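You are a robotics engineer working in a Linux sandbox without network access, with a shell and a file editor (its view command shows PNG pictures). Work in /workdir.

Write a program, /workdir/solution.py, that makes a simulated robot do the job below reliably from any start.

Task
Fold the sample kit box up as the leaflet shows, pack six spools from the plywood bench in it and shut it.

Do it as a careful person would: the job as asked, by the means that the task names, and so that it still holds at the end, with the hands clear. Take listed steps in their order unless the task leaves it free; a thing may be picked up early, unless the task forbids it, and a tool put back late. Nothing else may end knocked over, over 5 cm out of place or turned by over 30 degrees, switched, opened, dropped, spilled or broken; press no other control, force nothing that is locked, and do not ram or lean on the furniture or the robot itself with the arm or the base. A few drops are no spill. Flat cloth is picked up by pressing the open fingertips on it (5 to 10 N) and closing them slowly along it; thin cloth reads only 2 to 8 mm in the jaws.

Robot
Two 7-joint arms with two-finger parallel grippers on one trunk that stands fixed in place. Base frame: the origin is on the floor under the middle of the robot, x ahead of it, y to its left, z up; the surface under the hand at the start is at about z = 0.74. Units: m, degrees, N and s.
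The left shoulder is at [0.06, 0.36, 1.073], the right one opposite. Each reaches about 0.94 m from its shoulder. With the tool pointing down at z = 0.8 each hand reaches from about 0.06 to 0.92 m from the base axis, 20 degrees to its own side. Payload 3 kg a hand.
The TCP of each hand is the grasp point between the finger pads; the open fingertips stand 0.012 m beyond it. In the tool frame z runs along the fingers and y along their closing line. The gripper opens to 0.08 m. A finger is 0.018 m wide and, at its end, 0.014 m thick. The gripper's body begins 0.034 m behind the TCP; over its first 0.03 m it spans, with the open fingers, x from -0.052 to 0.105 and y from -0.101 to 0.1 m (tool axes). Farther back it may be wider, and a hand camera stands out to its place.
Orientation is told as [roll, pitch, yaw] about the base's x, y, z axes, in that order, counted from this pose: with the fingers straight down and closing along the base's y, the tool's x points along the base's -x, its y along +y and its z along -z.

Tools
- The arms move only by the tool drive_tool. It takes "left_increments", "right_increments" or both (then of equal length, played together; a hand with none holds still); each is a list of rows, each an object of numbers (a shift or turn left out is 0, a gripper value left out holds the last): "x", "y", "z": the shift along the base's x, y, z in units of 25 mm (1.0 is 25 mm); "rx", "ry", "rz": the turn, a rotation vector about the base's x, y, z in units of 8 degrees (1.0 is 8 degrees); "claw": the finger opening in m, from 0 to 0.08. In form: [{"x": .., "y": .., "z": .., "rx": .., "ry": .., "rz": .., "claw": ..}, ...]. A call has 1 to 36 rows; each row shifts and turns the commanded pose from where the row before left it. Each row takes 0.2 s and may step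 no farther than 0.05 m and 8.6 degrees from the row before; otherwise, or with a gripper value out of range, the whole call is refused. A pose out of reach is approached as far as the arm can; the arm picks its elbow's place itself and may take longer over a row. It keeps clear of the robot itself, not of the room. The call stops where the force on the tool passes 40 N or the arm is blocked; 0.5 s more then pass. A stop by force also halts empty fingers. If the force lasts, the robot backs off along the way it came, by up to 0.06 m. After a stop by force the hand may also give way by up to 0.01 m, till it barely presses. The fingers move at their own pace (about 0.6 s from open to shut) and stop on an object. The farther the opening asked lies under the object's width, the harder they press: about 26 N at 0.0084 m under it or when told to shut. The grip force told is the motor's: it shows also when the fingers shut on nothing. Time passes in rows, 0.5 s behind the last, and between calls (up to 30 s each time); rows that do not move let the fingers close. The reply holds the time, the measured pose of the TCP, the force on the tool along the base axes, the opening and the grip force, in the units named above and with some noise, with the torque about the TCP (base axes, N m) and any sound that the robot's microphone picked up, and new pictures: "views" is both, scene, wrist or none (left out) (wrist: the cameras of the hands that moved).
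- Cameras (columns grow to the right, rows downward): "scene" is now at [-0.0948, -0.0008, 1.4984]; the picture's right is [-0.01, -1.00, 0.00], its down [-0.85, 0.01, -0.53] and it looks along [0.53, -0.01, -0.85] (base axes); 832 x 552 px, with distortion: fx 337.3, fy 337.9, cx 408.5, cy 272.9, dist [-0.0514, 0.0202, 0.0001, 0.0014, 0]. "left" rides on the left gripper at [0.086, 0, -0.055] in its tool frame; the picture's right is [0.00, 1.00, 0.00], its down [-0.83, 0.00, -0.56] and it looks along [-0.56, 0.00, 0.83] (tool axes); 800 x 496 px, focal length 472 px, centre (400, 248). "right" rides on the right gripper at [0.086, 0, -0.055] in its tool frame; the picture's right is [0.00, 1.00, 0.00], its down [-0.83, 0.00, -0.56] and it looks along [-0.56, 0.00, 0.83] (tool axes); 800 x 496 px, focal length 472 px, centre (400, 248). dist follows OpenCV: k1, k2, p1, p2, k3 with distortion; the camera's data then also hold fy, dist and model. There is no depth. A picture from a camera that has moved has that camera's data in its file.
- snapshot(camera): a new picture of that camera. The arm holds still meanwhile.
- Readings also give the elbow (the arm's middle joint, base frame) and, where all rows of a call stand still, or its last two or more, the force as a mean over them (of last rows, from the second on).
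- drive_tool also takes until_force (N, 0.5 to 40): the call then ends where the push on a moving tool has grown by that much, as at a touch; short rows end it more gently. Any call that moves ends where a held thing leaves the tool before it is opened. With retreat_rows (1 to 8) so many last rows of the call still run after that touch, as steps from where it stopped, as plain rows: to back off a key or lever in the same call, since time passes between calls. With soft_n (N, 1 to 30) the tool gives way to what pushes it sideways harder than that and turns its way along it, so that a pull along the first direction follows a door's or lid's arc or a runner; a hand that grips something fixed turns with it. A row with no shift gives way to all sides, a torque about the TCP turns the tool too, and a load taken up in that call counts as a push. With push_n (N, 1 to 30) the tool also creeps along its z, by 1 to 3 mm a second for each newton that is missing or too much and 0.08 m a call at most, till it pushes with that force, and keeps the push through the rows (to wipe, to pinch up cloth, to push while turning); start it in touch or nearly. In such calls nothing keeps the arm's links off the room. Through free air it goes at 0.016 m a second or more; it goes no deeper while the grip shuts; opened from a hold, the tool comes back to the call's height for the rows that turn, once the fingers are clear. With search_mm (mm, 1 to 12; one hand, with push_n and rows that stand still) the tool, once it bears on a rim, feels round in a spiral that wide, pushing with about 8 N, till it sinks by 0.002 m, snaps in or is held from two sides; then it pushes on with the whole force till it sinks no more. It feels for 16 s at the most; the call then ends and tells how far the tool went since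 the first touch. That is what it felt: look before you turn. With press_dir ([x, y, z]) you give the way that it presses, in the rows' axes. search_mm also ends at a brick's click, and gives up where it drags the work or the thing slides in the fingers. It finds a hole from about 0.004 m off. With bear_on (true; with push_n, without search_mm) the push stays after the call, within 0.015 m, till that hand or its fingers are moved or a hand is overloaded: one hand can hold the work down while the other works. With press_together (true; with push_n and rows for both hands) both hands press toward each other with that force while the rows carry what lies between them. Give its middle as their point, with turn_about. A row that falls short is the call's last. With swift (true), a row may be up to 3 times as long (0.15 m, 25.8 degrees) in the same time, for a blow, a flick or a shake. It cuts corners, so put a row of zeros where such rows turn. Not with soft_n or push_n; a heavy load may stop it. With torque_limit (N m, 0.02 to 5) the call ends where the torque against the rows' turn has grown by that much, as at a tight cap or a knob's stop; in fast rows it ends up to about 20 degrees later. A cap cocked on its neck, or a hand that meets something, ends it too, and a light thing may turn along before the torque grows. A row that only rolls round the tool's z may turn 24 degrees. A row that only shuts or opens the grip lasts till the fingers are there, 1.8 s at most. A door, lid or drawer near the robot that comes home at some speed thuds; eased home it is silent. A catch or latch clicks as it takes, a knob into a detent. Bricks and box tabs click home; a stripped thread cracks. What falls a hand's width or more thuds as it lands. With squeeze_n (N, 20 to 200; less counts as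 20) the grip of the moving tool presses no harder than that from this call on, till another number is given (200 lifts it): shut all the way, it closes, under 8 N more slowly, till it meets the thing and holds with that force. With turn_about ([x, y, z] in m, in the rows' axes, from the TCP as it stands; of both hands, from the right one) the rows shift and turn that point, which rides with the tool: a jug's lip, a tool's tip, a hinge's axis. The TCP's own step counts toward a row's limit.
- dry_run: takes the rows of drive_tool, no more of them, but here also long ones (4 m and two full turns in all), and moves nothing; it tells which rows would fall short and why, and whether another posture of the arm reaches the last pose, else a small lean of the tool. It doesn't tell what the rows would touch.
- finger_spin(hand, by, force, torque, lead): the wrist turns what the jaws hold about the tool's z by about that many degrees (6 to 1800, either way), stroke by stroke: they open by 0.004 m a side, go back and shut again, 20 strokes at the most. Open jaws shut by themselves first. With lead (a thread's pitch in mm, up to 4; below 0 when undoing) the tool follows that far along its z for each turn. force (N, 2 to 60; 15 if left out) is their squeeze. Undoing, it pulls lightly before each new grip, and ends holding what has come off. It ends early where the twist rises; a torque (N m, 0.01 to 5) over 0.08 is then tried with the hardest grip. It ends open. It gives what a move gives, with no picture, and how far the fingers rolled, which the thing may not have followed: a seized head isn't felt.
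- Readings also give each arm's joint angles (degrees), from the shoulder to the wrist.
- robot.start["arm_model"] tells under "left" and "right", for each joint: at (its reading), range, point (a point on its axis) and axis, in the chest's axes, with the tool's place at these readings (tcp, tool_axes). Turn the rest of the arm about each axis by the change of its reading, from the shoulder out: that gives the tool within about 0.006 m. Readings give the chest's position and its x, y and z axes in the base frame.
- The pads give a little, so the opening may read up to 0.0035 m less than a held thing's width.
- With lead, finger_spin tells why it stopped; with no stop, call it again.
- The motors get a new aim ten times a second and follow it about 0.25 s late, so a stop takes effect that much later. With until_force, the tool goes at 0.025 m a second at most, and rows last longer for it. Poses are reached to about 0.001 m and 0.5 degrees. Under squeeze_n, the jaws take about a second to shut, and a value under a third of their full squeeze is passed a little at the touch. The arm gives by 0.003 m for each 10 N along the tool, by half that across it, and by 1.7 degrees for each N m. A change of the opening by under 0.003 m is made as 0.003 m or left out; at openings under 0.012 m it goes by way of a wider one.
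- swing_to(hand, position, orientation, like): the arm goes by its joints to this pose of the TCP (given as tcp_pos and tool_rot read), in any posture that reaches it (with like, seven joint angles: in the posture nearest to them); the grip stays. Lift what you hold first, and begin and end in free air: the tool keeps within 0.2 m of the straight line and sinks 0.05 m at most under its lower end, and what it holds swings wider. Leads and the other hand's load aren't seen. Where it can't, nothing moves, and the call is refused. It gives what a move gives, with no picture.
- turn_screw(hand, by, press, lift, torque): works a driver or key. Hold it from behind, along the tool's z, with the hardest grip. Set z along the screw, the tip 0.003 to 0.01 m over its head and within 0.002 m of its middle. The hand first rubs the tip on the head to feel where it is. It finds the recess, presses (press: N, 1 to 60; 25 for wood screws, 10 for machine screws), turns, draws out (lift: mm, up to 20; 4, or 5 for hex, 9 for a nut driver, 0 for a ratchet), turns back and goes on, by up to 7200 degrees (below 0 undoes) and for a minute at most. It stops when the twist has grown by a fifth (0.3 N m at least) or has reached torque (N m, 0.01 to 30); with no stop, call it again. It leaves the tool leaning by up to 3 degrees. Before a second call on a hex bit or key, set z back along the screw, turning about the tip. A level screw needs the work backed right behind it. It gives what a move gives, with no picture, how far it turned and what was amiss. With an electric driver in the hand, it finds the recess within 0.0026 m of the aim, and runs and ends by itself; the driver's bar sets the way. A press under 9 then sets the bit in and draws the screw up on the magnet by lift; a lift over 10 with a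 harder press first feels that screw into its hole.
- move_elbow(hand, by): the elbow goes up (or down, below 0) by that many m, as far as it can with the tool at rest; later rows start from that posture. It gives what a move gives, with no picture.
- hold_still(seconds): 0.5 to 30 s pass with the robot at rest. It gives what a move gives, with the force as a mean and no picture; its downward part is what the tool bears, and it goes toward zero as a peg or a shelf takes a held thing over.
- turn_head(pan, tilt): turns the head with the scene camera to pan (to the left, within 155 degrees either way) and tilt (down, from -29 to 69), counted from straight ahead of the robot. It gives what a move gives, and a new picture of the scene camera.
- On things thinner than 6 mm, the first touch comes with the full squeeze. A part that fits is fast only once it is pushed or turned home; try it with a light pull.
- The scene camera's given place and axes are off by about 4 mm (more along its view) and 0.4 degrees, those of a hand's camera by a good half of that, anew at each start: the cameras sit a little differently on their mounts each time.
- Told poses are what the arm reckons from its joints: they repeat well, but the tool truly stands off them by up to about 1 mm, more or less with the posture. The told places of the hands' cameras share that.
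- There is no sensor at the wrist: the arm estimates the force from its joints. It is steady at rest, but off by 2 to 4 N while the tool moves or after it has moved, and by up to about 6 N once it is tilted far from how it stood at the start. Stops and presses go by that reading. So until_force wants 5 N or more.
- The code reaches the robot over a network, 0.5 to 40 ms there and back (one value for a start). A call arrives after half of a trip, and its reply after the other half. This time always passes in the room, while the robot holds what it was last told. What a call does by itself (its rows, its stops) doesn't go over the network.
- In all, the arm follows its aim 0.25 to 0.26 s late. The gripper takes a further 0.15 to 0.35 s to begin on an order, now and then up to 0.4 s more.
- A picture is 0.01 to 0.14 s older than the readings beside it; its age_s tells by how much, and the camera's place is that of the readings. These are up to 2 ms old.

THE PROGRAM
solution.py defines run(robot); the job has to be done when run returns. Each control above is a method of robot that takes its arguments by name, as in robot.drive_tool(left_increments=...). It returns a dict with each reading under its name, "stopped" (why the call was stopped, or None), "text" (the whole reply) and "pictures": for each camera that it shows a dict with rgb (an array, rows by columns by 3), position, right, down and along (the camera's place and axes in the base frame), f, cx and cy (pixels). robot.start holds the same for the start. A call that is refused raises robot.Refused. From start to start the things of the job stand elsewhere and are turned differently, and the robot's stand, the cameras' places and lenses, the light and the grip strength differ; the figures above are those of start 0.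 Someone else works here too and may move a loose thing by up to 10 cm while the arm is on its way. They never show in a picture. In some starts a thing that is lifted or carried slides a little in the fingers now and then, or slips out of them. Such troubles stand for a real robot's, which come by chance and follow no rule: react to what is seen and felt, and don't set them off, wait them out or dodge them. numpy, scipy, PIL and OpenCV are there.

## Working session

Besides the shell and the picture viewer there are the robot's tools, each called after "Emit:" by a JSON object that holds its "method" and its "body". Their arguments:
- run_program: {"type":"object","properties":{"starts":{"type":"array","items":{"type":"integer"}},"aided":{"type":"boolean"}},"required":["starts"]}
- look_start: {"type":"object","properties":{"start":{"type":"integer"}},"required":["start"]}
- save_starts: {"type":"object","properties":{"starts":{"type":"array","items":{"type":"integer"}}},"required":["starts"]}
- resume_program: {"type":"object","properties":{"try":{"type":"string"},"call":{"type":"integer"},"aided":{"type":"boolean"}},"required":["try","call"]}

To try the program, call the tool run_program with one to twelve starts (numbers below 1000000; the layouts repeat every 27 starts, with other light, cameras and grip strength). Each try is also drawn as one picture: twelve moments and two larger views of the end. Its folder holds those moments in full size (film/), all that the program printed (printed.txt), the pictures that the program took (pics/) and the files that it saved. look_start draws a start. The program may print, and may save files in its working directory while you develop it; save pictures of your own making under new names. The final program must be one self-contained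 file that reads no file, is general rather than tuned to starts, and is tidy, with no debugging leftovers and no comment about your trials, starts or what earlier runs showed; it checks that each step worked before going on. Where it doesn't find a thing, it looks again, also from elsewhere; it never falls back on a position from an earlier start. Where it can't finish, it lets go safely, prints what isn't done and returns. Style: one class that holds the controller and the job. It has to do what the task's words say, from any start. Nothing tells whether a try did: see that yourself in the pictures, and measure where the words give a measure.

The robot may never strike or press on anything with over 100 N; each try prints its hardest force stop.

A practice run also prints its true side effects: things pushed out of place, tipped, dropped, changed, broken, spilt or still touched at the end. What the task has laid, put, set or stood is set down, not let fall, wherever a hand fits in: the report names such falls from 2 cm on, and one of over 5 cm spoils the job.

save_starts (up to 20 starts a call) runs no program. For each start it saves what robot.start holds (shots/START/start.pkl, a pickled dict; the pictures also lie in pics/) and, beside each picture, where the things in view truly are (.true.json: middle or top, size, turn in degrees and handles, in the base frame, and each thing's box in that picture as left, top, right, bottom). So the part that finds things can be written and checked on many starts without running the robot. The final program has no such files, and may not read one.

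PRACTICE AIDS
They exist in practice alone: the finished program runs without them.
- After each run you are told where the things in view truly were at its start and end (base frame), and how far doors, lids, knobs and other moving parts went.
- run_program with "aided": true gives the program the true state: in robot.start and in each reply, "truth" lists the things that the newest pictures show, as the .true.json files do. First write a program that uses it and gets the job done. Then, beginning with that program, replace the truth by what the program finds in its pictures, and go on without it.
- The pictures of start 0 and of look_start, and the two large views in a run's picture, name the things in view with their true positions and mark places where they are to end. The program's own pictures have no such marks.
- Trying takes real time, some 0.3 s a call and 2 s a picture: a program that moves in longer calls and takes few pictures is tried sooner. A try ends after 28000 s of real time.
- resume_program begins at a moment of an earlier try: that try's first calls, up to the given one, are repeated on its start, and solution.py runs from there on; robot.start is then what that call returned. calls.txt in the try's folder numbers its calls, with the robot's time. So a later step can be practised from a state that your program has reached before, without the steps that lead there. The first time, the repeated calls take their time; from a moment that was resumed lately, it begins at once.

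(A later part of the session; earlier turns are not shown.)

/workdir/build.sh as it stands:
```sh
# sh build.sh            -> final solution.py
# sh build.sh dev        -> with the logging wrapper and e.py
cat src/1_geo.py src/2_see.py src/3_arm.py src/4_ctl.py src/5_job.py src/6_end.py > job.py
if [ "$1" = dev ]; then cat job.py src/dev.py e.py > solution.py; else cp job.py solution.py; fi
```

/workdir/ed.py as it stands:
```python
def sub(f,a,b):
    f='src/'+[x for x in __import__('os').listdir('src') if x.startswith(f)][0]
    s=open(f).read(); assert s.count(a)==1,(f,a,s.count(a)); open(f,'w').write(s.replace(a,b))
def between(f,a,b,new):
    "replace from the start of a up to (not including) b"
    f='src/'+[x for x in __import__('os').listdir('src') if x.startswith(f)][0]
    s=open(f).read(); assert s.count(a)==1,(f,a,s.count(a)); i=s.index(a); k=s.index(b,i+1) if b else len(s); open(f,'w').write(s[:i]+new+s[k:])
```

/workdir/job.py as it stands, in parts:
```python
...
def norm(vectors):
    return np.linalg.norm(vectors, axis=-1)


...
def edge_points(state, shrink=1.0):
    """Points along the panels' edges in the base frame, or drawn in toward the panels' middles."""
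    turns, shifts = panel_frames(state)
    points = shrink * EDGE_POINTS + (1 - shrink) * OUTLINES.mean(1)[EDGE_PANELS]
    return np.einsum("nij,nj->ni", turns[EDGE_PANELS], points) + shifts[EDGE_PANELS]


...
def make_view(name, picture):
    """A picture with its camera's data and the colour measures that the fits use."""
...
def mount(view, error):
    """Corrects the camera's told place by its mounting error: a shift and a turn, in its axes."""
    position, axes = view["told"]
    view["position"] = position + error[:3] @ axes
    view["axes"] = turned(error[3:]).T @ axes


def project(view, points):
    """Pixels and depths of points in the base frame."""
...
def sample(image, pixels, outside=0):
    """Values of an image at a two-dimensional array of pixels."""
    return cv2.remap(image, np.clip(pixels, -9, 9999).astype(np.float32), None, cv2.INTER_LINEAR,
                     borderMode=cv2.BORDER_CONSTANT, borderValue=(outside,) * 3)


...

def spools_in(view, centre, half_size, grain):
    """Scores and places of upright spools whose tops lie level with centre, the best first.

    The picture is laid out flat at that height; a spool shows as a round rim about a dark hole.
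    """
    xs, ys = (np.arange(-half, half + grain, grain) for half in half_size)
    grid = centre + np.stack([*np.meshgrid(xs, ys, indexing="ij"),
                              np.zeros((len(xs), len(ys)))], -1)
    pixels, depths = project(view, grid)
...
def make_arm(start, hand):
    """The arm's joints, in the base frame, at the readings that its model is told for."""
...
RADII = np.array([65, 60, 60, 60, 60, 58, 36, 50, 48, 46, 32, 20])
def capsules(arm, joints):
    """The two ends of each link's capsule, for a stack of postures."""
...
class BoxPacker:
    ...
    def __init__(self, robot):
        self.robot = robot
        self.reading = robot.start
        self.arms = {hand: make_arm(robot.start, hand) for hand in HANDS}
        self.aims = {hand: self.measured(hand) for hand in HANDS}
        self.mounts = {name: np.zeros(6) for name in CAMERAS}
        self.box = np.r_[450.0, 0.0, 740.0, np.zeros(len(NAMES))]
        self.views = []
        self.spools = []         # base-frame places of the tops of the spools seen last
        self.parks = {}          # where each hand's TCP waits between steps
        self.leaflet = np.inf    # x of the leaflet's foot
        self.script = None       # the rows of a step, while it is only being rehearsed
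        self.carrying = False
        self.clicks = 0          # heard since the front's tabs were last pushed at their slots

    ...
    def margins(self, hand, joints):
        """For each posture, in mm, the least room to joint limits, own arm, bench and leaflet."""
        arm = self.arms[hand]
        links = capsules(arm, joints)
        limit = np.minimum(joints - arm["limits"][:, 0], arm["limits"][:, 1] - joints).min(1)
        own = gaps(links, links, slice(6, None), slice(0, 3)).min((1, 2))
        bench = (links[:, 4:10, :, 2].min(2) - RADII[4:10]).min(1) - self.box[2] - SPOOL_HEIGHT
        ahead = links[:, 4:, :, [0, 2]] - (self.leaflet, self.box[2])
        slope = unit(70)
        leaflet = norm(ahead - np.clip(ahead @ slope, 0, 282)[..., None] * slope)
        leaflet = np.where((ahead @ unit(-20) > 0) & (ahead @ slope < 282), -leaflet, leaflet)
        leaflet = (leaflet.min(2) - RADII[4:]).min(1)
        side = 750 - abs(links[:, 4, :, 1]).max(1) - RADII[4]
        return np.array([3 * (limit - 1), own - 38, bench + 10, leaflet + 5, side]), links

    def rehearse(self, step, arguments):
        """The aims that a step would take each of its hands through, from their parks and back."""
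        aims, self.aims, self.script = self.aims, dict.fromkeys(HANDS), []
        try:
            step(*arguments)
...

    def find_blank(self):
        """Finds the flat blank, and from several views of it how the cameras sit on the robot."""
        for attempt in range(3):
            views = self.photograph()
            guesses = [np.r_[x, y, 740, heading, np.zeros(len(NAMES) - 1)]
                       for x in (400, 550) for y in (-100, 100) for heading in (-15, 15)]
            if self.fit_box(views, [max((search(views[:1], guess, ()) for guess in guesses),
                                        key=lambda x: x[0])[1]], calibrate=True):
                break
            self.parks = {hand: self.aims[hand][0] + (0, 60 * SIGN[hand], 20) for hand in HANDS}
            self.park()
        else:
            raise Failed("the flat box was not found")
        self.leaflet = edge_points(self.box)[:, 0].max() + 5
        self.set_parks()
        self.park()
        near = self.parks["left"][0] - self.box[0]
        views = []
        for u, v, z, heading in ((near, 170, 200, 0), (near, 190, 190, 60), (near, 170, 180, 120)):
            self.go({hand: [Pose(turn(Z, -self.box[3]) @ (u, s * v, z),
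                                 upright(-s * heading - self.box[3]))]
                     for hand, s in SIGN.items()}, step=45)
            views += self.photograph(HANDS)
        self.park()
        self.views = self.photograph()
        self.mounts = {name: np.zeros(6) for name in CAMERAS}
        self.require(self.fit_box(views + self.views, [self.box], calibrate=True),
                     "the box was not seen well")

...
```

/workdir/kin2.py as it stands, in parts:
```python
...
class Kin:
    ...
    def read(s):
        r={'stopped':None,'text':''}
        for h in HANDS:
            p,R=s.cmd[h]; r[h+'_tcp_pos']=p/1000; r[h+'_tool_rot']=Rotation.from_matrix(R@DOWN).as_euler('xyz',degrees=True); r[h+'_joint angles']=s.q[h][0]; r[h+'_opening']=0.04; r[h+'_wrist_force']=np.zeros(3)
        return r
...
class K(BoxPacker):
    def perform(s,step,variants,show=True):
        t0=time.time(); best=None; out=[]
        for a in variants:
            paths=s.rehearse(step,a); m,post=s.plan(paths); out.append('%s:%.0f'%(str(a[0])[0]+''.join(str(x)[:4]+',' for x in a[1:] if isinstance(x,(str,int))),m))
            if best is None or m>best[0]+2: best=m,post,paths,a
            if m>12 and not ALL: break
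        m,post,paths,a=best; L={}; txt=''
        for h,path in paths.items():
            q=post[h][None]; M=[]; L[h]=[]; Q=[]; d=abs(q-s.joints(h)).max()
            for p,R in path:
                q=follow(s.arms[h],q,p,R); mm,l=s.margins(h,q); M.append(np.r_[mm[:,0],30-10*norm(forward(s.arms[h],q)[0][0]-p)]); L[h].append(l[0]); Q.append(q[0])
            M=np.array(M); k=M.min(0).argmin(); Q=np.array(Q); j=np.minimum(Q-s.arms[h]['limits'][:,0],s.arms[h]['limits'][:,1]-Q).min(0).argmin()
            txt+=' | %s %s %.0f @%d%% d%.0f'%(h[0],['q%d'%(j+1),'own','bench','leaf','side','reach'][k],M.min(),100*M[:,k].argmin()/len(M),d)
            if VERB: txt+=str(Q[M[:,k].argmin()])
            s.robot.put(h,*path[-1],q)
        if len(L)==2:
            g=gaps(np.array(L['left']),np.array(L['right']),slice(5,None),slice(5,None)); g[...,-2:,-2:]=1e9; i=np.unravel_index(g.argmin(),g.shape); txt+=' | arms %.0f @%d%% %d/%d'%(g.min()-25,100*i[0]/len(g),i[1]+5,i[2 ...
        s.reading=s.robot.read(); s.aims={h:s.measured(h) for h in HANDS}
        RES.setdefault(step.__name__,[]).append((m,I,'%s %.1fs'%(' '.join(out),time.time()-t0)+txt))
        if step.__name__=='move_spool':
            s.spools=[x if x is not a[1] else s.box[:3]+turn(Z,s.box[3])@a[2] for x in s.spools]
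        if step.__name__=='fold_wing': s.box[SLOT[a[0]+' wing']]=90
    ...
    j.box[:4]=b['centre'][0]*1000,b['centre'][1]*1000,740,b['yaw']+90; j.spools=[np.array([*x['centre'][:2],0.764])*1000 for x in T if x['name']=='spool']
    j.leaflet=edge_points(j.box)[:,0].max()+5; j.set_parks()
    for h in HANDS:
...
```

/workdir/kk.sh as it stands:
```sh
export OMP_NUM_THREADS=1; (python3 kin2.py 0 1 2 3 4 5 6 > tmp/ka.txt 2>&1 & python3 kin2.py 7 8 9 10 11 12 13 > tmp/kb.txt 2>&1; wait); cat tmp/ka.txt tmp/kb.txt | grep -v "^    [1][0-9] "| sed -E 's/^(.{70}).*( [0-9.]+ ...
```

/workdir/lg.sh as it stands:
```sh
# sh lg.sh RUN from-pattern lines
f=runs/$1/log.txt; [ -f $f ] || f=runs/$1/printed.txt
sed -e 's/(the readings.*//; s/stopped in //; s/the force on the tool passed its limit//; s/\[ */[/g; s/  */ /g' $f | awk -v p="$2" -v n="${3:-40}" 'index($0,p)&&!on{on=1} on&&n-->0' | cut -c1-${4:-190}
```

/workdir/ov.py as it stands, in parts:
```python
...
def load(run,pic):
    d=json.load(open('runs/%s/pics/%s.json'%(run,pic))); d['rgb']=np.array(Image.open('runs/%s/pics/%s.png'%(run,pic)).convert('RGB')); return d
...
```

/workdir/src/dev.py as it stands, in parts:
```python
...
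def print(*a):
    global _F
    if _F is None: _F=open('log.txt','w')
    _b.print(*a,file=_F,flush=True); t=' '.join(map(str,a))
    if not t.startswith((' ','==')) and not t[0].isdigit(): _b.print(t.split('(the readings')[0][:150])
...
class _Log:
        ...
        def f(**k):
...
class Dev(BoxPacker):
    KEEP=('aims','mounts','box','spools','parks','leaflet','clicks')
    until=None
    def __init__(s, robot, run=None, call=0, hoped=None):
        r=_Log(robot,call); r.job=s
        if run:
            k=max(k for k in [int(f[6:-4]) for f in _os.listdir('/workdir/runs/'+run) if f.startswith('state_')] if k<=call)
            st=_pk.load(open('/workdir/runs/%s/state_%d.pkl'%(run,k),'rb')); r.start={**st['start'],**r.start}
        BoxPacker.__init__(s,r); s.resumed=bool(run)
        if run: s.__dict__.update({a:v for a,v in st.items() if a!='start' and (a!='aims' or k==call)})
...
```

View /workdir/tmp/a.png

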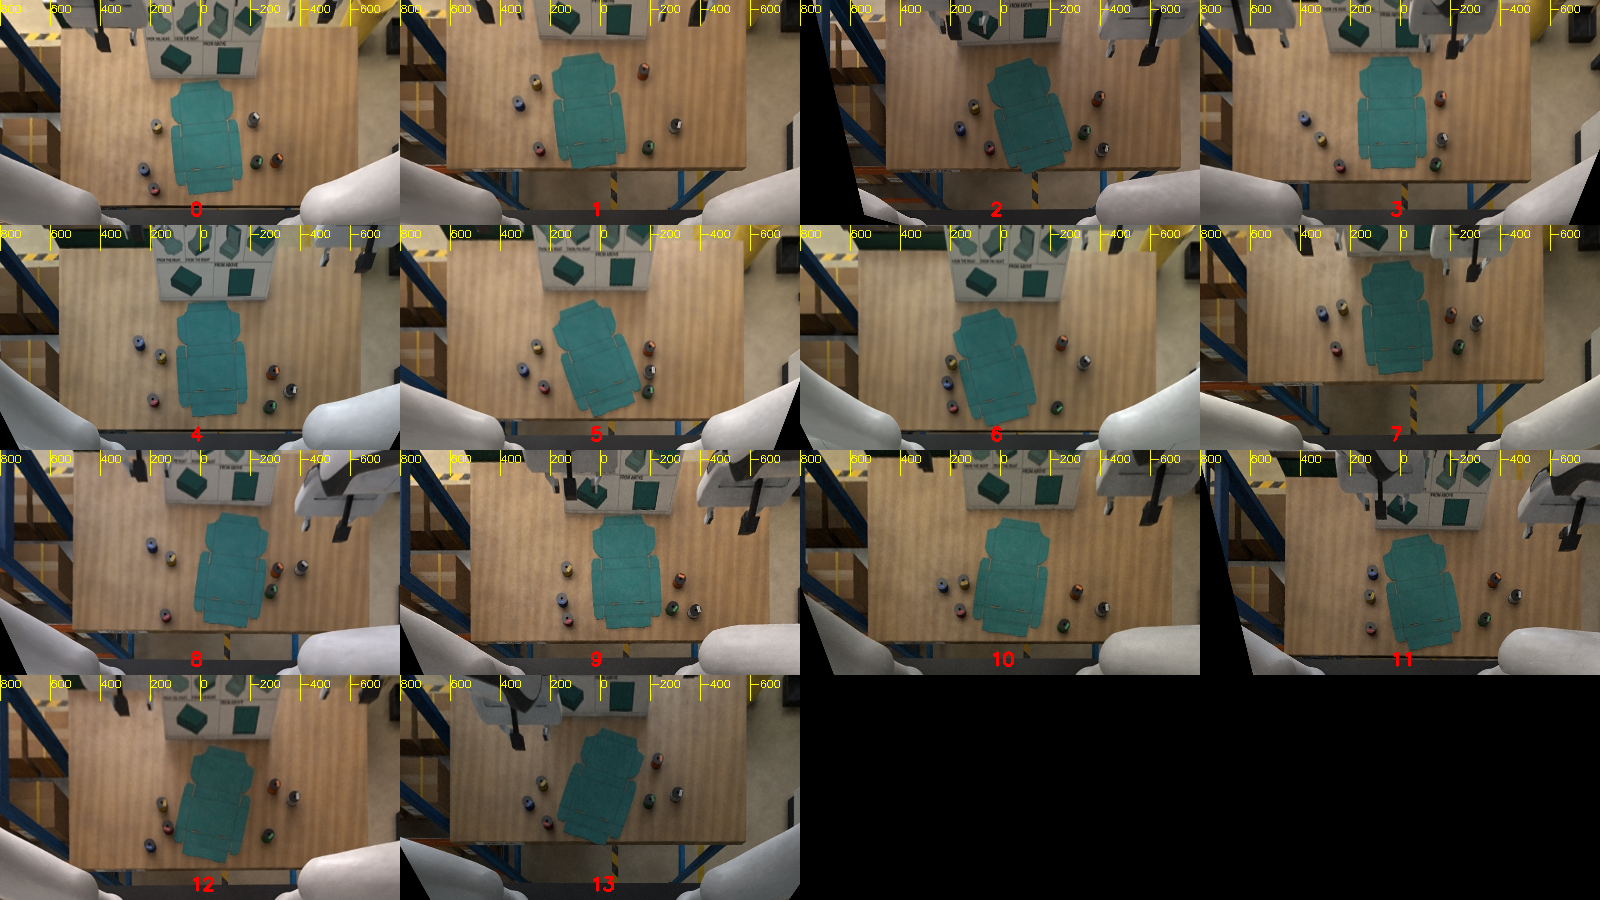

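```bash
cd /workdir && cat > tmp/q.py <<'E'
from job import *
import pickle,json
np.set_printoptions(suppress=True,linewidth=220,precision=1)
def bench_edge(view, start, way, half_width):
    along, aside = np.arange(0, 360, 2.0), np.linspace(-half_width, half_width, 60)
    grid = start + along[:, None, None] * way + aside[:, None] * np.cross(Z, way)
    shades = np.log(sample(view["colours"], project(view, grid)[0]) + 15)
    change = np.median(norm(shades[4:] - shades[:-4]), 1)
    k=np.argmax(change > 0.25)
    return (start+way*along[4 + k])@abs(way), change[:max(k-4,1)].max(), change[k:k+6].max(), change.max()
R={}
for s in range(14):
    st=pickle.load(open('shots/%d/start.pkl'%s,'rb')); d=st['pictures']['scene']
    T=json.load(open('shots/%d/pics/000_scene.true.json'%s))['things']; b=np.array([x for x in T if x['name']=='sample kit box'][0]['centre'])*1000; b[2]=740
    v=make_view('scene',d); mount(v,np.zeros(6))
    l=bench_edge(v,b+(50,350,0),Y,150); f=bench_edge(v,b+(-60,0,0),-X,450); R[s]=f[0],l[0]
    print(s,b[:2].round(),np.array(l)*(1,100,100,100),np.array(f)*(1,100,100,100),round(l[0]-b[1]),round(b[0]-f[0]))
for s in (0,6,11,12):
    st=pickle.load(open('shots/%d/start.pkl'%s,'rb')); arm=make_arm(st,'left')
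    L=pickle.load(open('runs/048_start%d/log.pkl'%s,'rb')); c=np.array([R[s][0]+70,R[s][1]+20]); out=[]
    for n,name,k,d in L:
        if name=='snapshot': continue
        links=capsules(arm,np.array([d['left_joint angles']]))[0]
        P=links[:,:1,:2]+np.linspace(0,1,9)[:,None]*(links[:,1:,:2]-links[:,:1,:2]); e=c-P
        D=(norm(np.maximum(e,0))+np.minimum(e.max(-1),0)).min(1)-RADII
        hit='outside' in d['text']
        if hit or D.min()<10: out.append('%d%s %.0f/%d'%(n,'!'*hit+'S'*bool(d['stopped']),D.min(),D.argmin()))
    print(s,c,out)
E
PYTHONPATH=.:$PYTHONPATH python3 tmp/q.py
```

```text
0 [395. -22.] [558.    7.6 107.1 107.1] [181.    4.7 189.2 189.2] 580 214
1 [498.  46.] [614.    7.2 105.9 105.9] [332.    4.2  80.7  80.7] 568 166
2 [ 486. -128.] [458.    8.2 169.8 169.8] [328.    4.1  54.2  68.3] 586 158
3 [493.  30.] [670.    7.5 107.5 107.5] [281.    4.4 103.3 103.3] 640 212
4 [399. -40.] [564.    8.8 122.1 122.1] [187.    5.1 183.5 183.5] 604 212
5 [418.   0.] [612.    7.9 112.6 112.6] [230.    2.9  94.5  94.5] 612 188
6 [375.  12.] [568.    8.5 116.8 116.8] [183.    3.  163.2 163.2] 556 192
7 [576.  13.] [611.    8.3 114.6 114.6] [378.    3.1  59.6  59.6] 598 198
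8 [ 466. -116.] [510.    8.  127.1 127.1] [280.    3.2  66.3  69.3] 626 186
9 [ 446. -106.] [520.    7.9 130.2 130.2] [240.    5.4 103.3 103.3] 626 206
10 [421. -43.] [529.    7.9 121.  121. ] [239.   5. 114. 114.] 572 182
11 [380. -89.] [463.    8.9 152.9 152.9] [180.    5.2 164.3 164.3] 552 200
12 [428. -55.] [525.    8.  117.1 117.1] [230.    3.9  52.4  52.4] 580 198
13 [495.  22.] [600.    8.7 119.1 119.1] [337.    5.   68.7  83.9] 578 158
0 [251. 578.] ['97 -34/5', '98 -34/5', '99 -34/5', '114 -39/5', '115 -22/5', '116 -22/5', '117 -22/5', '121S -60/5', '122 -60/5', '123!S -61/5', '124S -60/5', '125S -51/5', '126!S -57/5', '127S -40/5', '128 -22/5', '129 -24/5', '133 -21/5', '134!S -56/5', '135!S -60/5', '136 -59/5', '137!S -60/5', '138 -22/5', '139 -24/5', '143 -21/5', '144!S -59/5', '145 -60/5', '146!S -61/5', '147 -22/5', '148 -23/5', '152 -22/5']
6 [253. 588.] ['171 8/5', '172 8/5', '173 8/5', '177 9/6', '178S -39/5', '179 -16/5', '180 -16/5', '189!S -54/5', '190S -54/5', '191 -54/5', '198 9/6', '199 10/6', '200S -54/5', '201 -24/5', '202 -24/5', '211S -54/5', '212 -23/5', '213 -23/5']
11 [250. 483.] ['40!S -23/4', '41!S -15/4', '42 -48/5', '43 -49/5', '44 -14/4', '48 -52/5', '49!S -56/5', '50 -57/5', '51 -58/5', '55!S -52/5', '56 -53/5', '57 -53/5', '61!S -56/5', '62 -57/5', '66!S -57/5', '67 -55/5']
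12 [300. 545.] ['87 2/5', '88 -26/5', '89 -25/5', '90 -26/5', '94 -32/5', '95 -32/5', '96!S -17/4', '97 -17/4', '98 -10/5', '99 -20/5', '100 -11/5', '101 -11/5', '102 -11/5', '106 -21/5', '107 -21/5', '122 -17/5', '123 -11/5', '124 -11/5', '125 -11/5', '129 5/5', '130 5/5', '156 -5/5', '157 2/5', '158 2/5', '159 2/5', '160 1/5', '164 -13/5', '165 -13/5', '166 -13/5', '181 -22/5', '182 -15/5', '183 -15/5', '184 -16/5', '185 -16/5', '189 -11/5', '190 -11/5', '191 -11/5', '206 -23/5', '207 -14/5', '208 -14/5', '209 -14/5', '210 -14/5', '214 -13/5', '215 -13/5', '216 -13/5', '231 -25/5', '232 -15/5', '233 -15/5', '234 -15/5', '235 -15/5']
```

```bash
cd /workdir && python3 - <<'E'
from ed import *
between('2','def spools_in(','def spools_in(',"") if False else None
sub('2','''def spools_in(view,''','''def bench_edge(view, start, way, half_width):
    """The point at which the bench ends, going this way from start: the first long, sharp border."""
    along, aside = np.arange(0, 360, 2.0), np.linspace(-half_width, half_width, 60)
    grid = start + along[:, None, None] * way + aside[:, None] * np.cross(Z, way)
    shades = np.log(sample(view["colours"], project(view, grid)[0]) + 15)
    change = np.median(norm(shades[4:] - shades[:-4]), 1)
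    return start + way * along[4 + np.argmax(change >= min(0.25, change.max()))]


def spools_in(view,''')
sub('4','''        self.leaflet = np.inf    # x of the leaflet's foot
''','''        self.leaflet = np.inf    # x of the leaflet's foot
        self.rack = np.full(2, np.inf)   # x and y of the near corner of the rack left of the bench
''')
sub('4','''least room to joint limits, own arm, bench and leaflet."""''','''least room to joint limits, own arm and surroundings."""''')
sub('4','''        side = 750 - abs(links[:, 4, :, 1]).max(1) - RADII[4]
        return np.array([3 * (limit - 1), own - 38, bench + 10, leaflet + 5, side]), links
''','''        side = 750 - abs(links[:, 4, :, 1]).max(1) - RADII[4]
        shares = np.linspace(0, 1, 7)[:, None]
        short = self.rack - (1 - shares) * links[:, 3:, :1, :2] - shares * links[:, 3:, 1:, :2]
        rack = norm(np.maximum(short, 0)) + np.minimum(short.max(3), 0)
        rack = (rack.min(2) - RADII[3:]).min(1)
        return np.array([3 * (limit - 1), own - 38, bench + 10, leaflet + 5, side, rack - 10]), links
''')
sub('5','''        self.leaflet = edge_points(self.box)[:, 0].max() + 5
''','''        self.note_surroundings(views[0])
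''')
sub('5','''    def find_blank(self):''','''    def note_surroundings(self, view):
        """The leaflet stands right behind the blank, and a rack at the bench's left end."""
        self.leaflet = edge_points(self.box)[:, 0].max() + 5
        self.rack = np.array([bench_edge(view, self.box[:3] - 60 * X, -X, 450)[0] + 68,
                              bench_edge(view, self.box[:3] + (50, 350, 0), Y, 150)[1] + 18])

    def find_blank(self):''')
s=open('kin2.py').read()
s=s.replace("j.leaflet=edge_points(j.box)[:,0].max()+5;","v=make_view('scene',r.start['pictures']['scene']); mount(v,np.zeros(6)); j.note_surroundings(v);").replace("'side','reach']","'side','rack','reach']")
open('kin2.py','w').write(s)
s=open('src/dev.py').read().replace("'leaflet','clicks'","'leaflet','clicks','rack'"); open('src/dev.py','w').write(s)
E
sh build.sh dev; time sh kk.sh
```

```text
== fold_side 14 [15. 15. 15. 15. 15. 15. 
== face_box 112 [25. 25. 25. 25. 25. 25. 
== fold_ears 14 [17. 21. 25. 25. 25. 25. 
== roll_front 7 [12. 18. 18. 18. 18. 18. 
== raise_back 7 [18. 19. 22. 25. 25. 25. 
== fold_wing 14 [17. 25. 25. 25. 25. 25. 
== fold_flap 7 [17. 18. 22. 25. 25. 25. 
== move_spool 42 [12. 15. 15. 16. 17. 18. 
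== shut_lid 7 [12. 12. 12. 12. 12. 12. 
== fold_side 14 [15. 15. 15. 15. 15. 15. 
== face_box 112 [25. 25. 25. 25. 25. 25. 
== fold_ears 14 [ 4.  8. 23. 25. 25. 25. 
     4 #11 rlid,0,0,:-8 rlid,10,0,:4 rfron,0,0,:-45 rfron,10,0,:-35 6.1s | l reach 30 @3% d50 | r q4 4 @54% d61 | arms 40 @30% 9/10
     8 #8 rlid,0,0,:8 rlid,10,0,:9 rfron,0,0,:-1 rfron,10,0,:7 5.7s | l reach 30 @10% d118 | r q4 8 @54% d68 | arms 11 @28% 6/9
== roll_front 7 [18. 18. 18. 18. 18. 18. 
== raise_back 7 [12. 23. 25. 25. 25. 25. 
== fold_wing 14 [ 9. 13. 16. 18. 21. 25. 
     9 #12 l0,:9 0.9s | l reach 30 @36% d111 | r reach 30 @2% d102 | arms 73 @59% 10/9
== fold_flap 7 [ 9. 10. 21. 25. 25. 25. 
     9 #12 rleft,:9 1.3s | l leaf 19 @81% d123 | r q3 9 @23% d111 | arms 37 @76% 5/10
== move_spool 42 [ 8. 15. 18. 20. 20. 22. 
     8 #9 r-45,-45,0,:8 r135,135,0,:7 r135,135,14,:-19 r-135,-135,14,:... 7.3s | l reach 30 @15% d45 | r own 8 @15% d92 | arms 28 @97% 6/5
== shut_lid 7 [12. 12. 12. 12. 12. 12. 
real	3m7.454s
user	5m52.241s
sys	0m1.613s
```

```bash
cd /workdir && for s in 2 3 12; do echo "--- $s"; sh lg.sh 048_start$s "== rolling" 52 170 | grep -v "^  fit.*ok [0-9]*/[0-9]* \[[-0-9. ]*\] err\[[-0-9. ]*\] t0.0$" | tail -n +8; done
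```

```text
--- 2
128 t231 L[-177.5 50.5 -2.1] F[-3 1 0] o0.0 (r F[-4 -2 25]) 
129 t232 L[-177.1 50.5 -2.2] F[-4 3 0] o0.0 (r F[-2 -3 24]) 
130 t233 L[-176.5 50.9 -2.1] F[-5 1 0] o0.0 (r F[-1 -2 24]) 
131 t234 L[-175.9 50.4 -2. ] F[-7 3 0] o0.0 (r F[0 -2 23]) 
132 t240 L[-122.1 49.8 79.9] F[-4 1 3] o0.0 (r F[1 -2 23]) 
133 t242 L[-181.2 50.6 21.6] F[0 -1 2] o0.0 (r F[1 -2 24]) 
 fit@136 ok*** 148/163 [492.5 -132.5 740.9 15.6] err[0.5 -0.5 -0.4] t0 FW=24(23)[10/10]
137 t250 L[-62.7 49.3 49.2] F[-2 -2 6] o40.0 (r F[2 -2 23]) 
138 t251 L[-56.6 49.3 42.6] F[0 2 6] o40.0 (r F[2 -2 23]) 
139 t254 L[-60.5 49.6 12.6] F[3 0 5] o28.1 (r F[2 -2 23]) 
140 t256 L[-62.1 49.9 12.3] F[4 0 5] o22.3 (r F[2 -2 23]) 
141 t258 L[-62.7 49.6 12.5] F[13 1 12] o21.6 (r F[1 -2 24]) 
142 t260 L[-63.4 49.4 73.7] F[1 1 2] o26.6 (r F[1 -2 23]) 
rolling the front in: the inner wall's tabs did not click home
143 t264 L[-64.4 59.8 124. ] F[0 -1 0] o36.4 (r F[1 -2 24]) 
144 t267 R[74.3 -3.7 51.3] F[0 0 -4] o40.3 
145 t270 L[64.6 241.4 237.7] F[0 -1 0] o36.4 R[-76.9 -237.3 238.1] F[0 0 -1] o40.3 
148 t275 L[64.6 244.4 238.1] F[1 0 1] o79.9 R[-69.6 -236.7 238.1] F[1 0 0] o79.9 
 fit@151 ok** 1230/1306 [492.6 -135.9 740.9 15.3] err[0.6 0.1 0.3] t0 FW=51(?)[75/82] TOP=57(53)[90/92] IN=30(36)[182/196]
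 roll_front['right', 0, 1] merits[17]
155 t283 L[50.1 7.7 67.5] F[2 -2 1] o29.9 R[-73.4 -49.9 95. ] F[-2 0 2] o79.9 
 fit@158 ok 437/488 [492.6 -136.2 740.9 15.2] err[0.6 -0.2 0.2] t0 !TOP=57(53) !IN=30(36)
159 t287 L[50.8 6.5 6.5] F[-4 4 20] o29.9 R[-73.8 -50.4 24.8] F[-1 0 2] o79.9 
160 t293 (l F[-2 1 19]) R[-53.4 -50.5 36.9] F[-2 1 1] o42.1 
161 t296 (l F[-2 1 19]) R[-61.9 -50.4 13. ] F[1 1 5] o27.7 
162 t298 (l F[-2 0 19]) R[-62.5 -50.3 13.2] F[-1 0 4] o18.0 
163 t300 (l F[-2 -1 19]) R[-64.9 -50.4 13.4] F[9 3 10] o15.1 
164 t302 (l F[-2 1 19]) R[-65.9 -51. 76.2] F[0 1 0] o25.9 
rolling the front in: the inner wall's tabs did not click home
165 t306 (l F[-2 0 19]) R[-65.5 -62.1 128.2] F[-1 -1 2] o36.0 
166 t309 L[74.9 5.6 53.1] F[0 -1 0] o40.0 
167 t311 L[59.8 241.6 239.4] F[0 -1 1] o40.0 R[-65.1 -239.2 239.4] F[-2 -1 2] o36.0 
171 t317 L[65.3 241.4 237.9] F[1 0 0] o79.9 R[-65.2 -241.2 238.3] F[-1 1 1] o79.9 
 fit@174 ok* 1156/1234 [492.1 -132.1 740.9 15.6] err[0.1 -0.1 -0.4] t0 FW=51(?)[72/82] TOP=58(?)[89/90] IN=43(49)[122/137]
 roll_front['right', 0, 2] merits[17]
178 t325 L[49.2 8.3 67.6] F[1 -2 2] o29.5 R[-73. -50.6 94.3] F[-2 0 2] o79.9 
 fit@181 ok 406/459 [492.3 -132.4 740.9 15.5] err[0.3 -0.4 -0.5] t0 !TOP=58(53) !IN=43(49)
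182 t329 L[49.9 7. 6.6] F[-3 2 22] o29.5 R[-73.2 -50.1 25.1] F[-2 0 4] o79.9 
183 t335 (l F[-2 1 22]) R[-52.8 -49.8 36.8] F[-3 -1 2] o42.5 
184 t337 (l F[-2 0 21]) R[-62.6 -50.4 12. ] F[2 1 4] o28.4 
185 t339 (l F[-1 1 21]) R[-63. -50.5 12.5] F[-2 -2 4] o14.8 
186 t341 (l F[-1 1 21]) R[-66.5 -50.3 12.4] F[6 0 8] o9.4 
187 t344 (l F[0 0 20]) R[-66.5 -50. 8.3] F[-2 -1 23] o9.4 heard: click, click 
188 t346 (l F[-1 1 21]) R[-66.6 -50.6 70.7] F[-1 0 -2] o26.3 
189 t350 (l F[0 0 20]) R[-63.6 -45.7 47.2] F[-4 -3 18] o0.0 
--- 3
129 t225 L[51.1 7.9 8.3] F[-3 -1 4] o30.4 R[-179.9 -50.3 1.5] F[-1 -3 -1] o0.0 STOP row 1 (right hand): at 40 N 
130 t229 L[51.7 7.3 7.8] F[-9 6 30] o30.4 R[-179.4 -50.2 1.8] F[-1 -3 -2] o0.0 
131 t230 (l F[-9 6 30]) R[-177.3 -49.9 1.7] F[-1 -2 -1] o0.0 
132 t231 (l F[-8 5 29]) R[-175.8 -50.5 1.9] F[0 -1 -2] o0.0 
133 t232 (l F[-3 0 7]) R[-175.5 -50.5 1.5] F[-1 -1 -2] o0.0 STOP row 3 (right hand): at 40 N 
134 t236 L[52.4 6.9 7.7] F[-6 2 32] o30.4 R[-174.3 -50. 1.9] F[-2 -1 -1] o0.0 
135 t237 (l F[-5 2 32]) R[-173.8 -49.9 1.4] F[-5 -2 2] o0.0 
136 t243 (l F[-2 1 31]) R[-120. -49.9 83.3] F[-6 -2 4] o0.0 
137 t245 (l F[-2 1 31]) R[-180.6 -50.4 20.9] F[0 -1 -2] o0.0 
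 fit@140 ok*** 105/179 [501.5 33. 738.9 2.3] err[-0.5 1. 0.3] t0 FW=21(20)[12/12]
141 t253 (l F[-1 0 30]) R[-61.9 -49.5 49.9] F[-5 -1 3] o39.3 
142 t255 (l F[-1 0 30]) R[-56.1 -49.4 43.4] F[-3 -2 4] o41.9 
143 t258 (l F[-1 0 31]) R[-60.9 -49.8 12.4] F[2 -1 2] o28.6 
144 t260 (l F[-1 0 31]) R[-63.3 -49.9 12.3] F[1 -2 2] o20.0 
145 t262 (l F[-2 0 31]) R[-64.7 -50. 12.5] F[7 -3 8] o17.2 
146 t264 (l F[-2 0 30]) R[-65.5 -50.9 73.7] F[-2 -1 -3] o26.5 
rolling the front in: the inner wall's tabs did not click home
147 t268 (l F[-1 0 30]) R[-66.3 -61.5 123.8] F[0 -2 -2] o36.7 
148 t271 L[70.6 4. 52.6] F[-2 -1 0] o40.3 
149 t274 L[-1.8 247.5 237.7] F[-3 -2 0] o40.3 R[-17. -250.1 237.4] F[-2 -3 -1] o36.7 
152 t279 L[3.9 247.4 238.4] F[-2 -1 0] o80.1 R[-16.3 -252. 238.2] F[-1 -1 -1] o79.8 
 fit@155 ok** 1103/1191 [500.8 35.4 738.9 2.7] err[-0.2 0.4 -0.3] t0 FW=51(?)[65/77] TOP=50(50)[90/90] IN=49(51)[116/130]
 roll_front['right', 0, 1] merits[17]
158 t286 L[49.4 7.7 67.7] F[-3 -1 0] o30.2 R[-73.9 -50.6 94.2] F[-3 -1 -2] o79.8 
 fit@161 ok 388/433 [501.2 36. 738.9 2.7] err[0.2 1. -0.3] t0
162 t290 L[50.4 7.5 7.6] F[-11 5 27] o29.9 R[-73.5 -49.9 24.8] F[-1 -1 -3] o79.8 
163 t296 (l F[-6 3 28]) R[-54.1 -50.1 36.7] F[-3 -1 -2] o42.9 
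164 t299 (l F[-6 3 27]) R[-63.6 -50.5 12. ] F[1 -2 -1] o28.3 
165 t301 (l F[-5 3 27]) R[-65.9 -50.6 12.7] F[-6 -5 1] o9.1 
166 t303 (l F[-5 2 27]) R[-66. -50.6 12.6] F[6 -4 8] o9.1 
167 t305 (l F[-4 2 26]) R[-66.4 -50.1 9. ] F[-1 -7 19] o9.4 heard: click, click 
168 t308 (l F[-5 2 27]) R[-66.8 -50.8 71.8] F[-1 -1 -2] o26.3 
169 t312 (l F[-4 2 26]) R[-64.3 -44.8 49.4] F[-3 -2 20] o0.0 
170 t313 (l F[-4 2 26]) R[-64.8 -46. 89.6] F[-1 -1 -2] o0.0 
171 t314 L[52.6 6.7 89.6] F[-3 -2 0] o30.2 
172 t316 L[6.2 249. 238.9] F[-3 0 1] o30.2 R[-12.4 -247.6 238.5] F[-1 -2 -4] o0.0 
175 t321 L[10.9 249.5 237.5] F[-2 -1 0] o80.1 R[-11.2 -249.7 237.7] F[-1 -1 -2] o79.6 
 fit@178 ok*** 993/1037 [503.1 37.7 738.9 3.1] err[0.1 -0.3 0.1] t0 FW=89(89)[157/163] TOP=90(84)[4/4] IN=90(95)[1/2] !lbe=87(83)
== raising the back wall (call 178, t321)
 raise_back['left'] merits[25]
180 t329 L[155.9 165.1 122.9] F[-1 -3 3] o0.0 R[-68.1 -10.6 79.4] F[-2 -2 -1] o30.4 
 fit@183 ok 505/532 [503.9 37.4 738.9 3.1] err[0.9 -0.6 0.1] t0 !TOP=90(84) !IN=90(95) !lbe=87(83)
184 t333 L[156.2 165.1 73. ] F[1 -4 3] o0.0 R[-67.3 -10.1 19.5] F[-1 -2 -2] o9.4 
185 t335 R[-76.6 -10.4 20.8] F[0 -3 -4] o9.4 
186 t336 L[156.6 110.9 72.6] F[0 -2 2] o0.0 
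--- 12
136 t246 L[-180.5 49.9 -0.2] F[1 1 1] o0.0 R[50.6 -7.7 6.6] F[0 -3 5] o29.4 hardest press of base, trunk or arm so far: 149 N STOP row 7 (left hand): at 40 N 
137 t250 L[-181.7 50.2 0. ] F[1 2 8] o0.0 R[50.7 -7.4 6.1] F[-3 -7 28] o29.4 hardest press of base, trunk or arm so far: 149 N 
138 t251 L[-180.9 50.4 0.2] F[0 1 2] o0.0 (r F[-3 -7 28]) hardest press of base, trunk or arm so far: 149 N 
139 t252 L[-177.4 50.4 0.2] F[0 -1 1] o0.0 (r F[-3 -7 28]) hardest press of base, trunk or arm so far: 149 N 
140 t254 L[-175.8 50.7 0.6] F[-2 -1 1] o0.0 (r F[-3 -7 27]) hardest press of base, trunk or arm so far: 149 N 
141 t255 L[-175. 50.5 0.5] F[-5 1 2] o0.0 (r F[-2 -6 27]) hardest press of base, trunk or arm so far: 149 N 
142 t256 L[-174.7 50.6 0.5] F[-7 1 3] o0.0 (r F[-1 -6 27]) hardest press of base, trunk or arm so far: 149 N 
143 t262 L[-120.4 50.8 82.4] F[-6 3 7] o0.0 (r F[1 -5 26]) hardest press of base, trunk or arm so far: 149 N 
144 t264 L[-179.8 49.7 21.7] F[-1 1 2] o0.0 (r F[0 -4 25]) hardest press of base, trunk or arm so far: 149 N 
 fit@147 ok*** 177/271 [437.5 -58.4 740.4 -13.1] err[0.5 -0.4 -0.1] t0 FW=20(21)[19/21]
148 t272 L[-62.5 50. 49.8] F[-4 0 8] o39.7 (r F[2 -4 25]) hardest press of base, trunk or arm so far: 149 N 
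149 t273 L[-55.8 49.9 43.2] F[-4 1 8] o40.0 (r F[2 -4 25]) hardest press of base, trunk or arm so far: 149 N 
150 t276 L[-60.6 50.4 13.7] F[1 0 5] o27.8 (r F[2 -4 25]) hardest press of base, trunk or arm so far: 149 N 
151 t278 L[-62.2 50.6 13.4] F[-3 1 6] o22.1 (r F[1 -4 25]) hardest press of base, trunk or arm so far: 149 N 
152 t281 L[-64.3 50.3 13.3] F[4 2 12] o19.2 (r F[2 -4 25]) hardest press of base, trunk or arm so far: 149 N 
153 t283 L[-64.8 50.6 75.5] F[-2 0 0] o26.2 (r F[2 -4 25]) hardest press of base, trunk or arm so far: 149 N 
rolling the front in: the inner wall's tabs did not click home
154 t287 L[-65.4 61. 126.8] F[-1 0 1] o36.2 (r F[1 -3 26]) hardest press of base, trunk or arm so far: 149 N 
155 t290 R[70.6 -4.2 52.2] F[2 0 -2] o39.4 hardest press of base, trunk or arm so far: 149 N 
156 t292 L[-25.8 251.6 238.6] F[-1 1 0] o36.2 R[82. -232.4 238.7] F[3 1 1] o39.4 hardest press of base, trunk or arm so far: 149 N 
157 t293 swing_to L[-25.1 252.9 238. ] F[0 1 1] o36.2 miss1 hardest press of base, trunk or arm so far: 149 N 
158 t295 swing_to R[82.2 -233.5 239.2] F[2 0 0] o39.4 miss1 hardest press of base, trunk or arm so far: 149 N 
159 t297 swing_to R[87.8 -231.1 237.8] F[2 -1 0] o39.4 miss2 hardest press of base, trunk or arm so far: 149 N 
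160 t298 L[-25.8 254.6 238. ] F[-2 -1 1] o80.0 R[87.3 -232.7 238. ] F[2 -1 1] o79.4 hardest press of base, trunk or arm so far: 149 N 
 fit@163 ok** 1246/1379 [436.9 -60.9 740.4 -13.5] err[0.9 0.1 -0.5] t0 FW=51(?)[71/80] TOP=54(?)[119/121] IN=37(40)[145/155]
164 t301 swing_to L[-24.1 248.5 238.3] F[-1 1 2] o80.0 miss1 hardest press of base, trunk or arm so far: 149 N 
165 t302 swing_to R[85. -235.3 239.1] F[1 0 -1] o79.4 miss1 hardest press of base, trunk or arm so far: 149 N 
166 t304 swing_to R[84.9 -235.2 239.9] F[3 -2 -1] o79.4 miss1 hardest press of base, trunk or arm so far: 149 N 
 roll_front['left', 0, 1] merits[17]
167 t306 L[-73.6 50.2 93.1] F[-1 -1 2] o80.0 R[49.1 -8.9 67.4] F[3 -1 2] o29.4 hardest press of base, trunk or arm so far: 149 N 
 fit@170 ok 527/590 [437.8 -61.7 740.4 -13.4] err[1.8 -0.7 -0.4] t0
171 t310 L[-73.5 49.7 23.9] F[0 1 0] o80.0 R[50.4 -7.9 6.3] F[-6 -8 28] o29.4 hardest press of base, trunk or arm so far: 149 N 
172 t316 L[-53.5 50.2 36. ] F[-3 0 2] o41.9 (r F[1 -4 25]) hardest press of base, trunk or arm so far: 149 N 
173 t319 L[-62.2 49.8 12.3] F[2 0 3] o28.2 (r F[1 -3 24]) hardest press of base, trunk or arm so far: 149 N 
174 t321 L[-62.6 49.6 12.3] F[-1 2 3] o18.2 (r F[1 -3 24]) hardest press of base, trunk or arm so far: 149 N 
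175 t323 L[-66.5 49.9 12.4] F[5 -1 6] o11.5 (r F[1 -2 23]) hardest press of base, trunk or arm so far: 149 N 
176 t326 L[-67.2 49.4 7.5] F[0 2 19] o9.3 (r F[1 -2 24]) heard: click, click hardest press of base, trunk or arm so far: 149 N 
177 t329 L[-67.8 49.9 69.9] F[-1 0 1] o26.2 (r F[0 -3 24]) hardest press of base, trunk or arm so far: 149 N 
178 t332 L[-64.6 44.7 47.7] F[-1 4 22] o0.0 (r F[1 -2 24]) hardest press of base, trunk or arm so far: 149 N 
179 t333 L[-65. 44.9 89.5] F[0 1 0] o0.0 (r F[1 -3 24]) hardest press of base, trunk or arm so far: 149 N 
180 t335 R[52.3 -8.4 89.8] F[2 -1 -1] o29.4 hardest press of base, trunk or arm so far: 149 N 
181 t336 L[-27.1 249.1 238.4] F[0 1 0] o0.0 R[83.4 -234.7 238.6] F[3 0 0] o29.4 hardest press of base, trunk or arm so far: 149 N 
182 t338 swing_to L[-27.3 249.8 238. ] F[-2 -1 2] o0.0 miss0 hardest press of base, trunk or arm so far: 149 N 
183 t339 swing_to R[84.5 -235.6 239.4] F[1 0 -2] o29.4 miss1 hardest press of base, trunk or arm so far: 149 N 
184 t341 swing_to R[89.3 -232.8 238.4] F[1 -1 0] o29.4 miss2 hardest press of base, trunk or arm so far: 149 N 
```

```bash
cd /workdir && ls runs | grep -E "^04[4-8]" | tr '\n' ' '; python3 - <<'E'
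import pickle,glob
for f in sorted(glob.glob('runs/04[458]_*/log.pkl')):
    L=pickle.load(open(f,'rb'))
    g=[max(d.get(h+'_grasp_force',0) for n,_,k,d in L if d.get(h+'_grasp_force') is not None) for h in ('left','right')]
    print(f,g)
E
for r in runs/044_* runs/045_*; do echo $r; grep -E "o(2[78]\.[0-9])" -A2 $r/log.txt | grep -E "\[ *-6[0-9]\.[0-9 ] +-?(49|50|51)\.[0-9 ] +(1[0-3]|[89])\." | sed 's/  */ /g' | cut -c1-120 | head -3; done
```

```text
044_start0 044_start1 044_start3 045_start0 045_start1 045_start3 045_start6 046_start0 047_start0 048_start0 048_start11 048_start12 048_start2 048_start3 048_start6 runs/044_start0/log.pkl [26.3, 21.0]
runs/044_start1/log.pkl [21.6, 0.9]
runs/044_start3/log.pkl [26.3, 26.2]
runs/045_start0/log.pkl [26.5, 26.4]
runs/045_start1/log.pkl [27.6, 27.4]
runs/045_start3/log.pkl [26.7, 26.7]
runs/045_start6/log.pkl [34.2, 34.7]
runs/048_start0/log.pkl [26.4, 26.1]
runs/048_start11/log.pkl [24.3, 0.6]
runs/048_start12/log.pkl [34.1, 34.3]
runs/048_start2/log.pkl [24.3, 24.2]
runs/048_start3/log.pkl [26.5, 26.7]
runs/048_start6/log.pkl [34.4, 34.1]
runs/044_start0
runs/044_start1
runs/044_start3
runs/045_start0
181 t324 (l F[ 1 4 30]) R[-61.7 -49.2 11.6] F[ 1 -1 2] o27.8 
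182 t325 (l F[ 2 4 30]) R[-63.8 -49.2 11.8] F[-12 -2 4] o14.1 
183 t327 (l F[ 2 4 30]) R[-66.4 -49.4 12. ] F[ 3 0 11] o9.0 
runs/045_start1
164 t284 (l F[ 0 2 26]) R[-60.5 -50. 12.3] F[2 0 4] o27.7 
165 t285 (l F[ 2 1 25]) R[-63.7 -50. 12. ] F[-10 -3 8] o16.3 
166 t287 (l F[ 2 1 25]) R[-66.9 -50.2 11.9] F[ 1 -1 10] o9.1 
runs/045_start3
runs/045_start6
229 t414 (l F[-1 5 28]) R[-62.2 -51.1 11.5] F[1 2 3] o27.9 
230 t416 (l F[ 2 5 27]) R[-64.1 -51.1 12.3] F[-7 1 4] o8.8 
231 t418 (l F[ 0 4 28]) R[-64.7 -51.1 12.1] F[11 3 8] o8.8 grep: runs/044_start0/log.txt: No such file or directory
grep: runs/044_start1/log.txt: No such file or directory
grep: runs/044_start3/log.txt: No such file or directory
```

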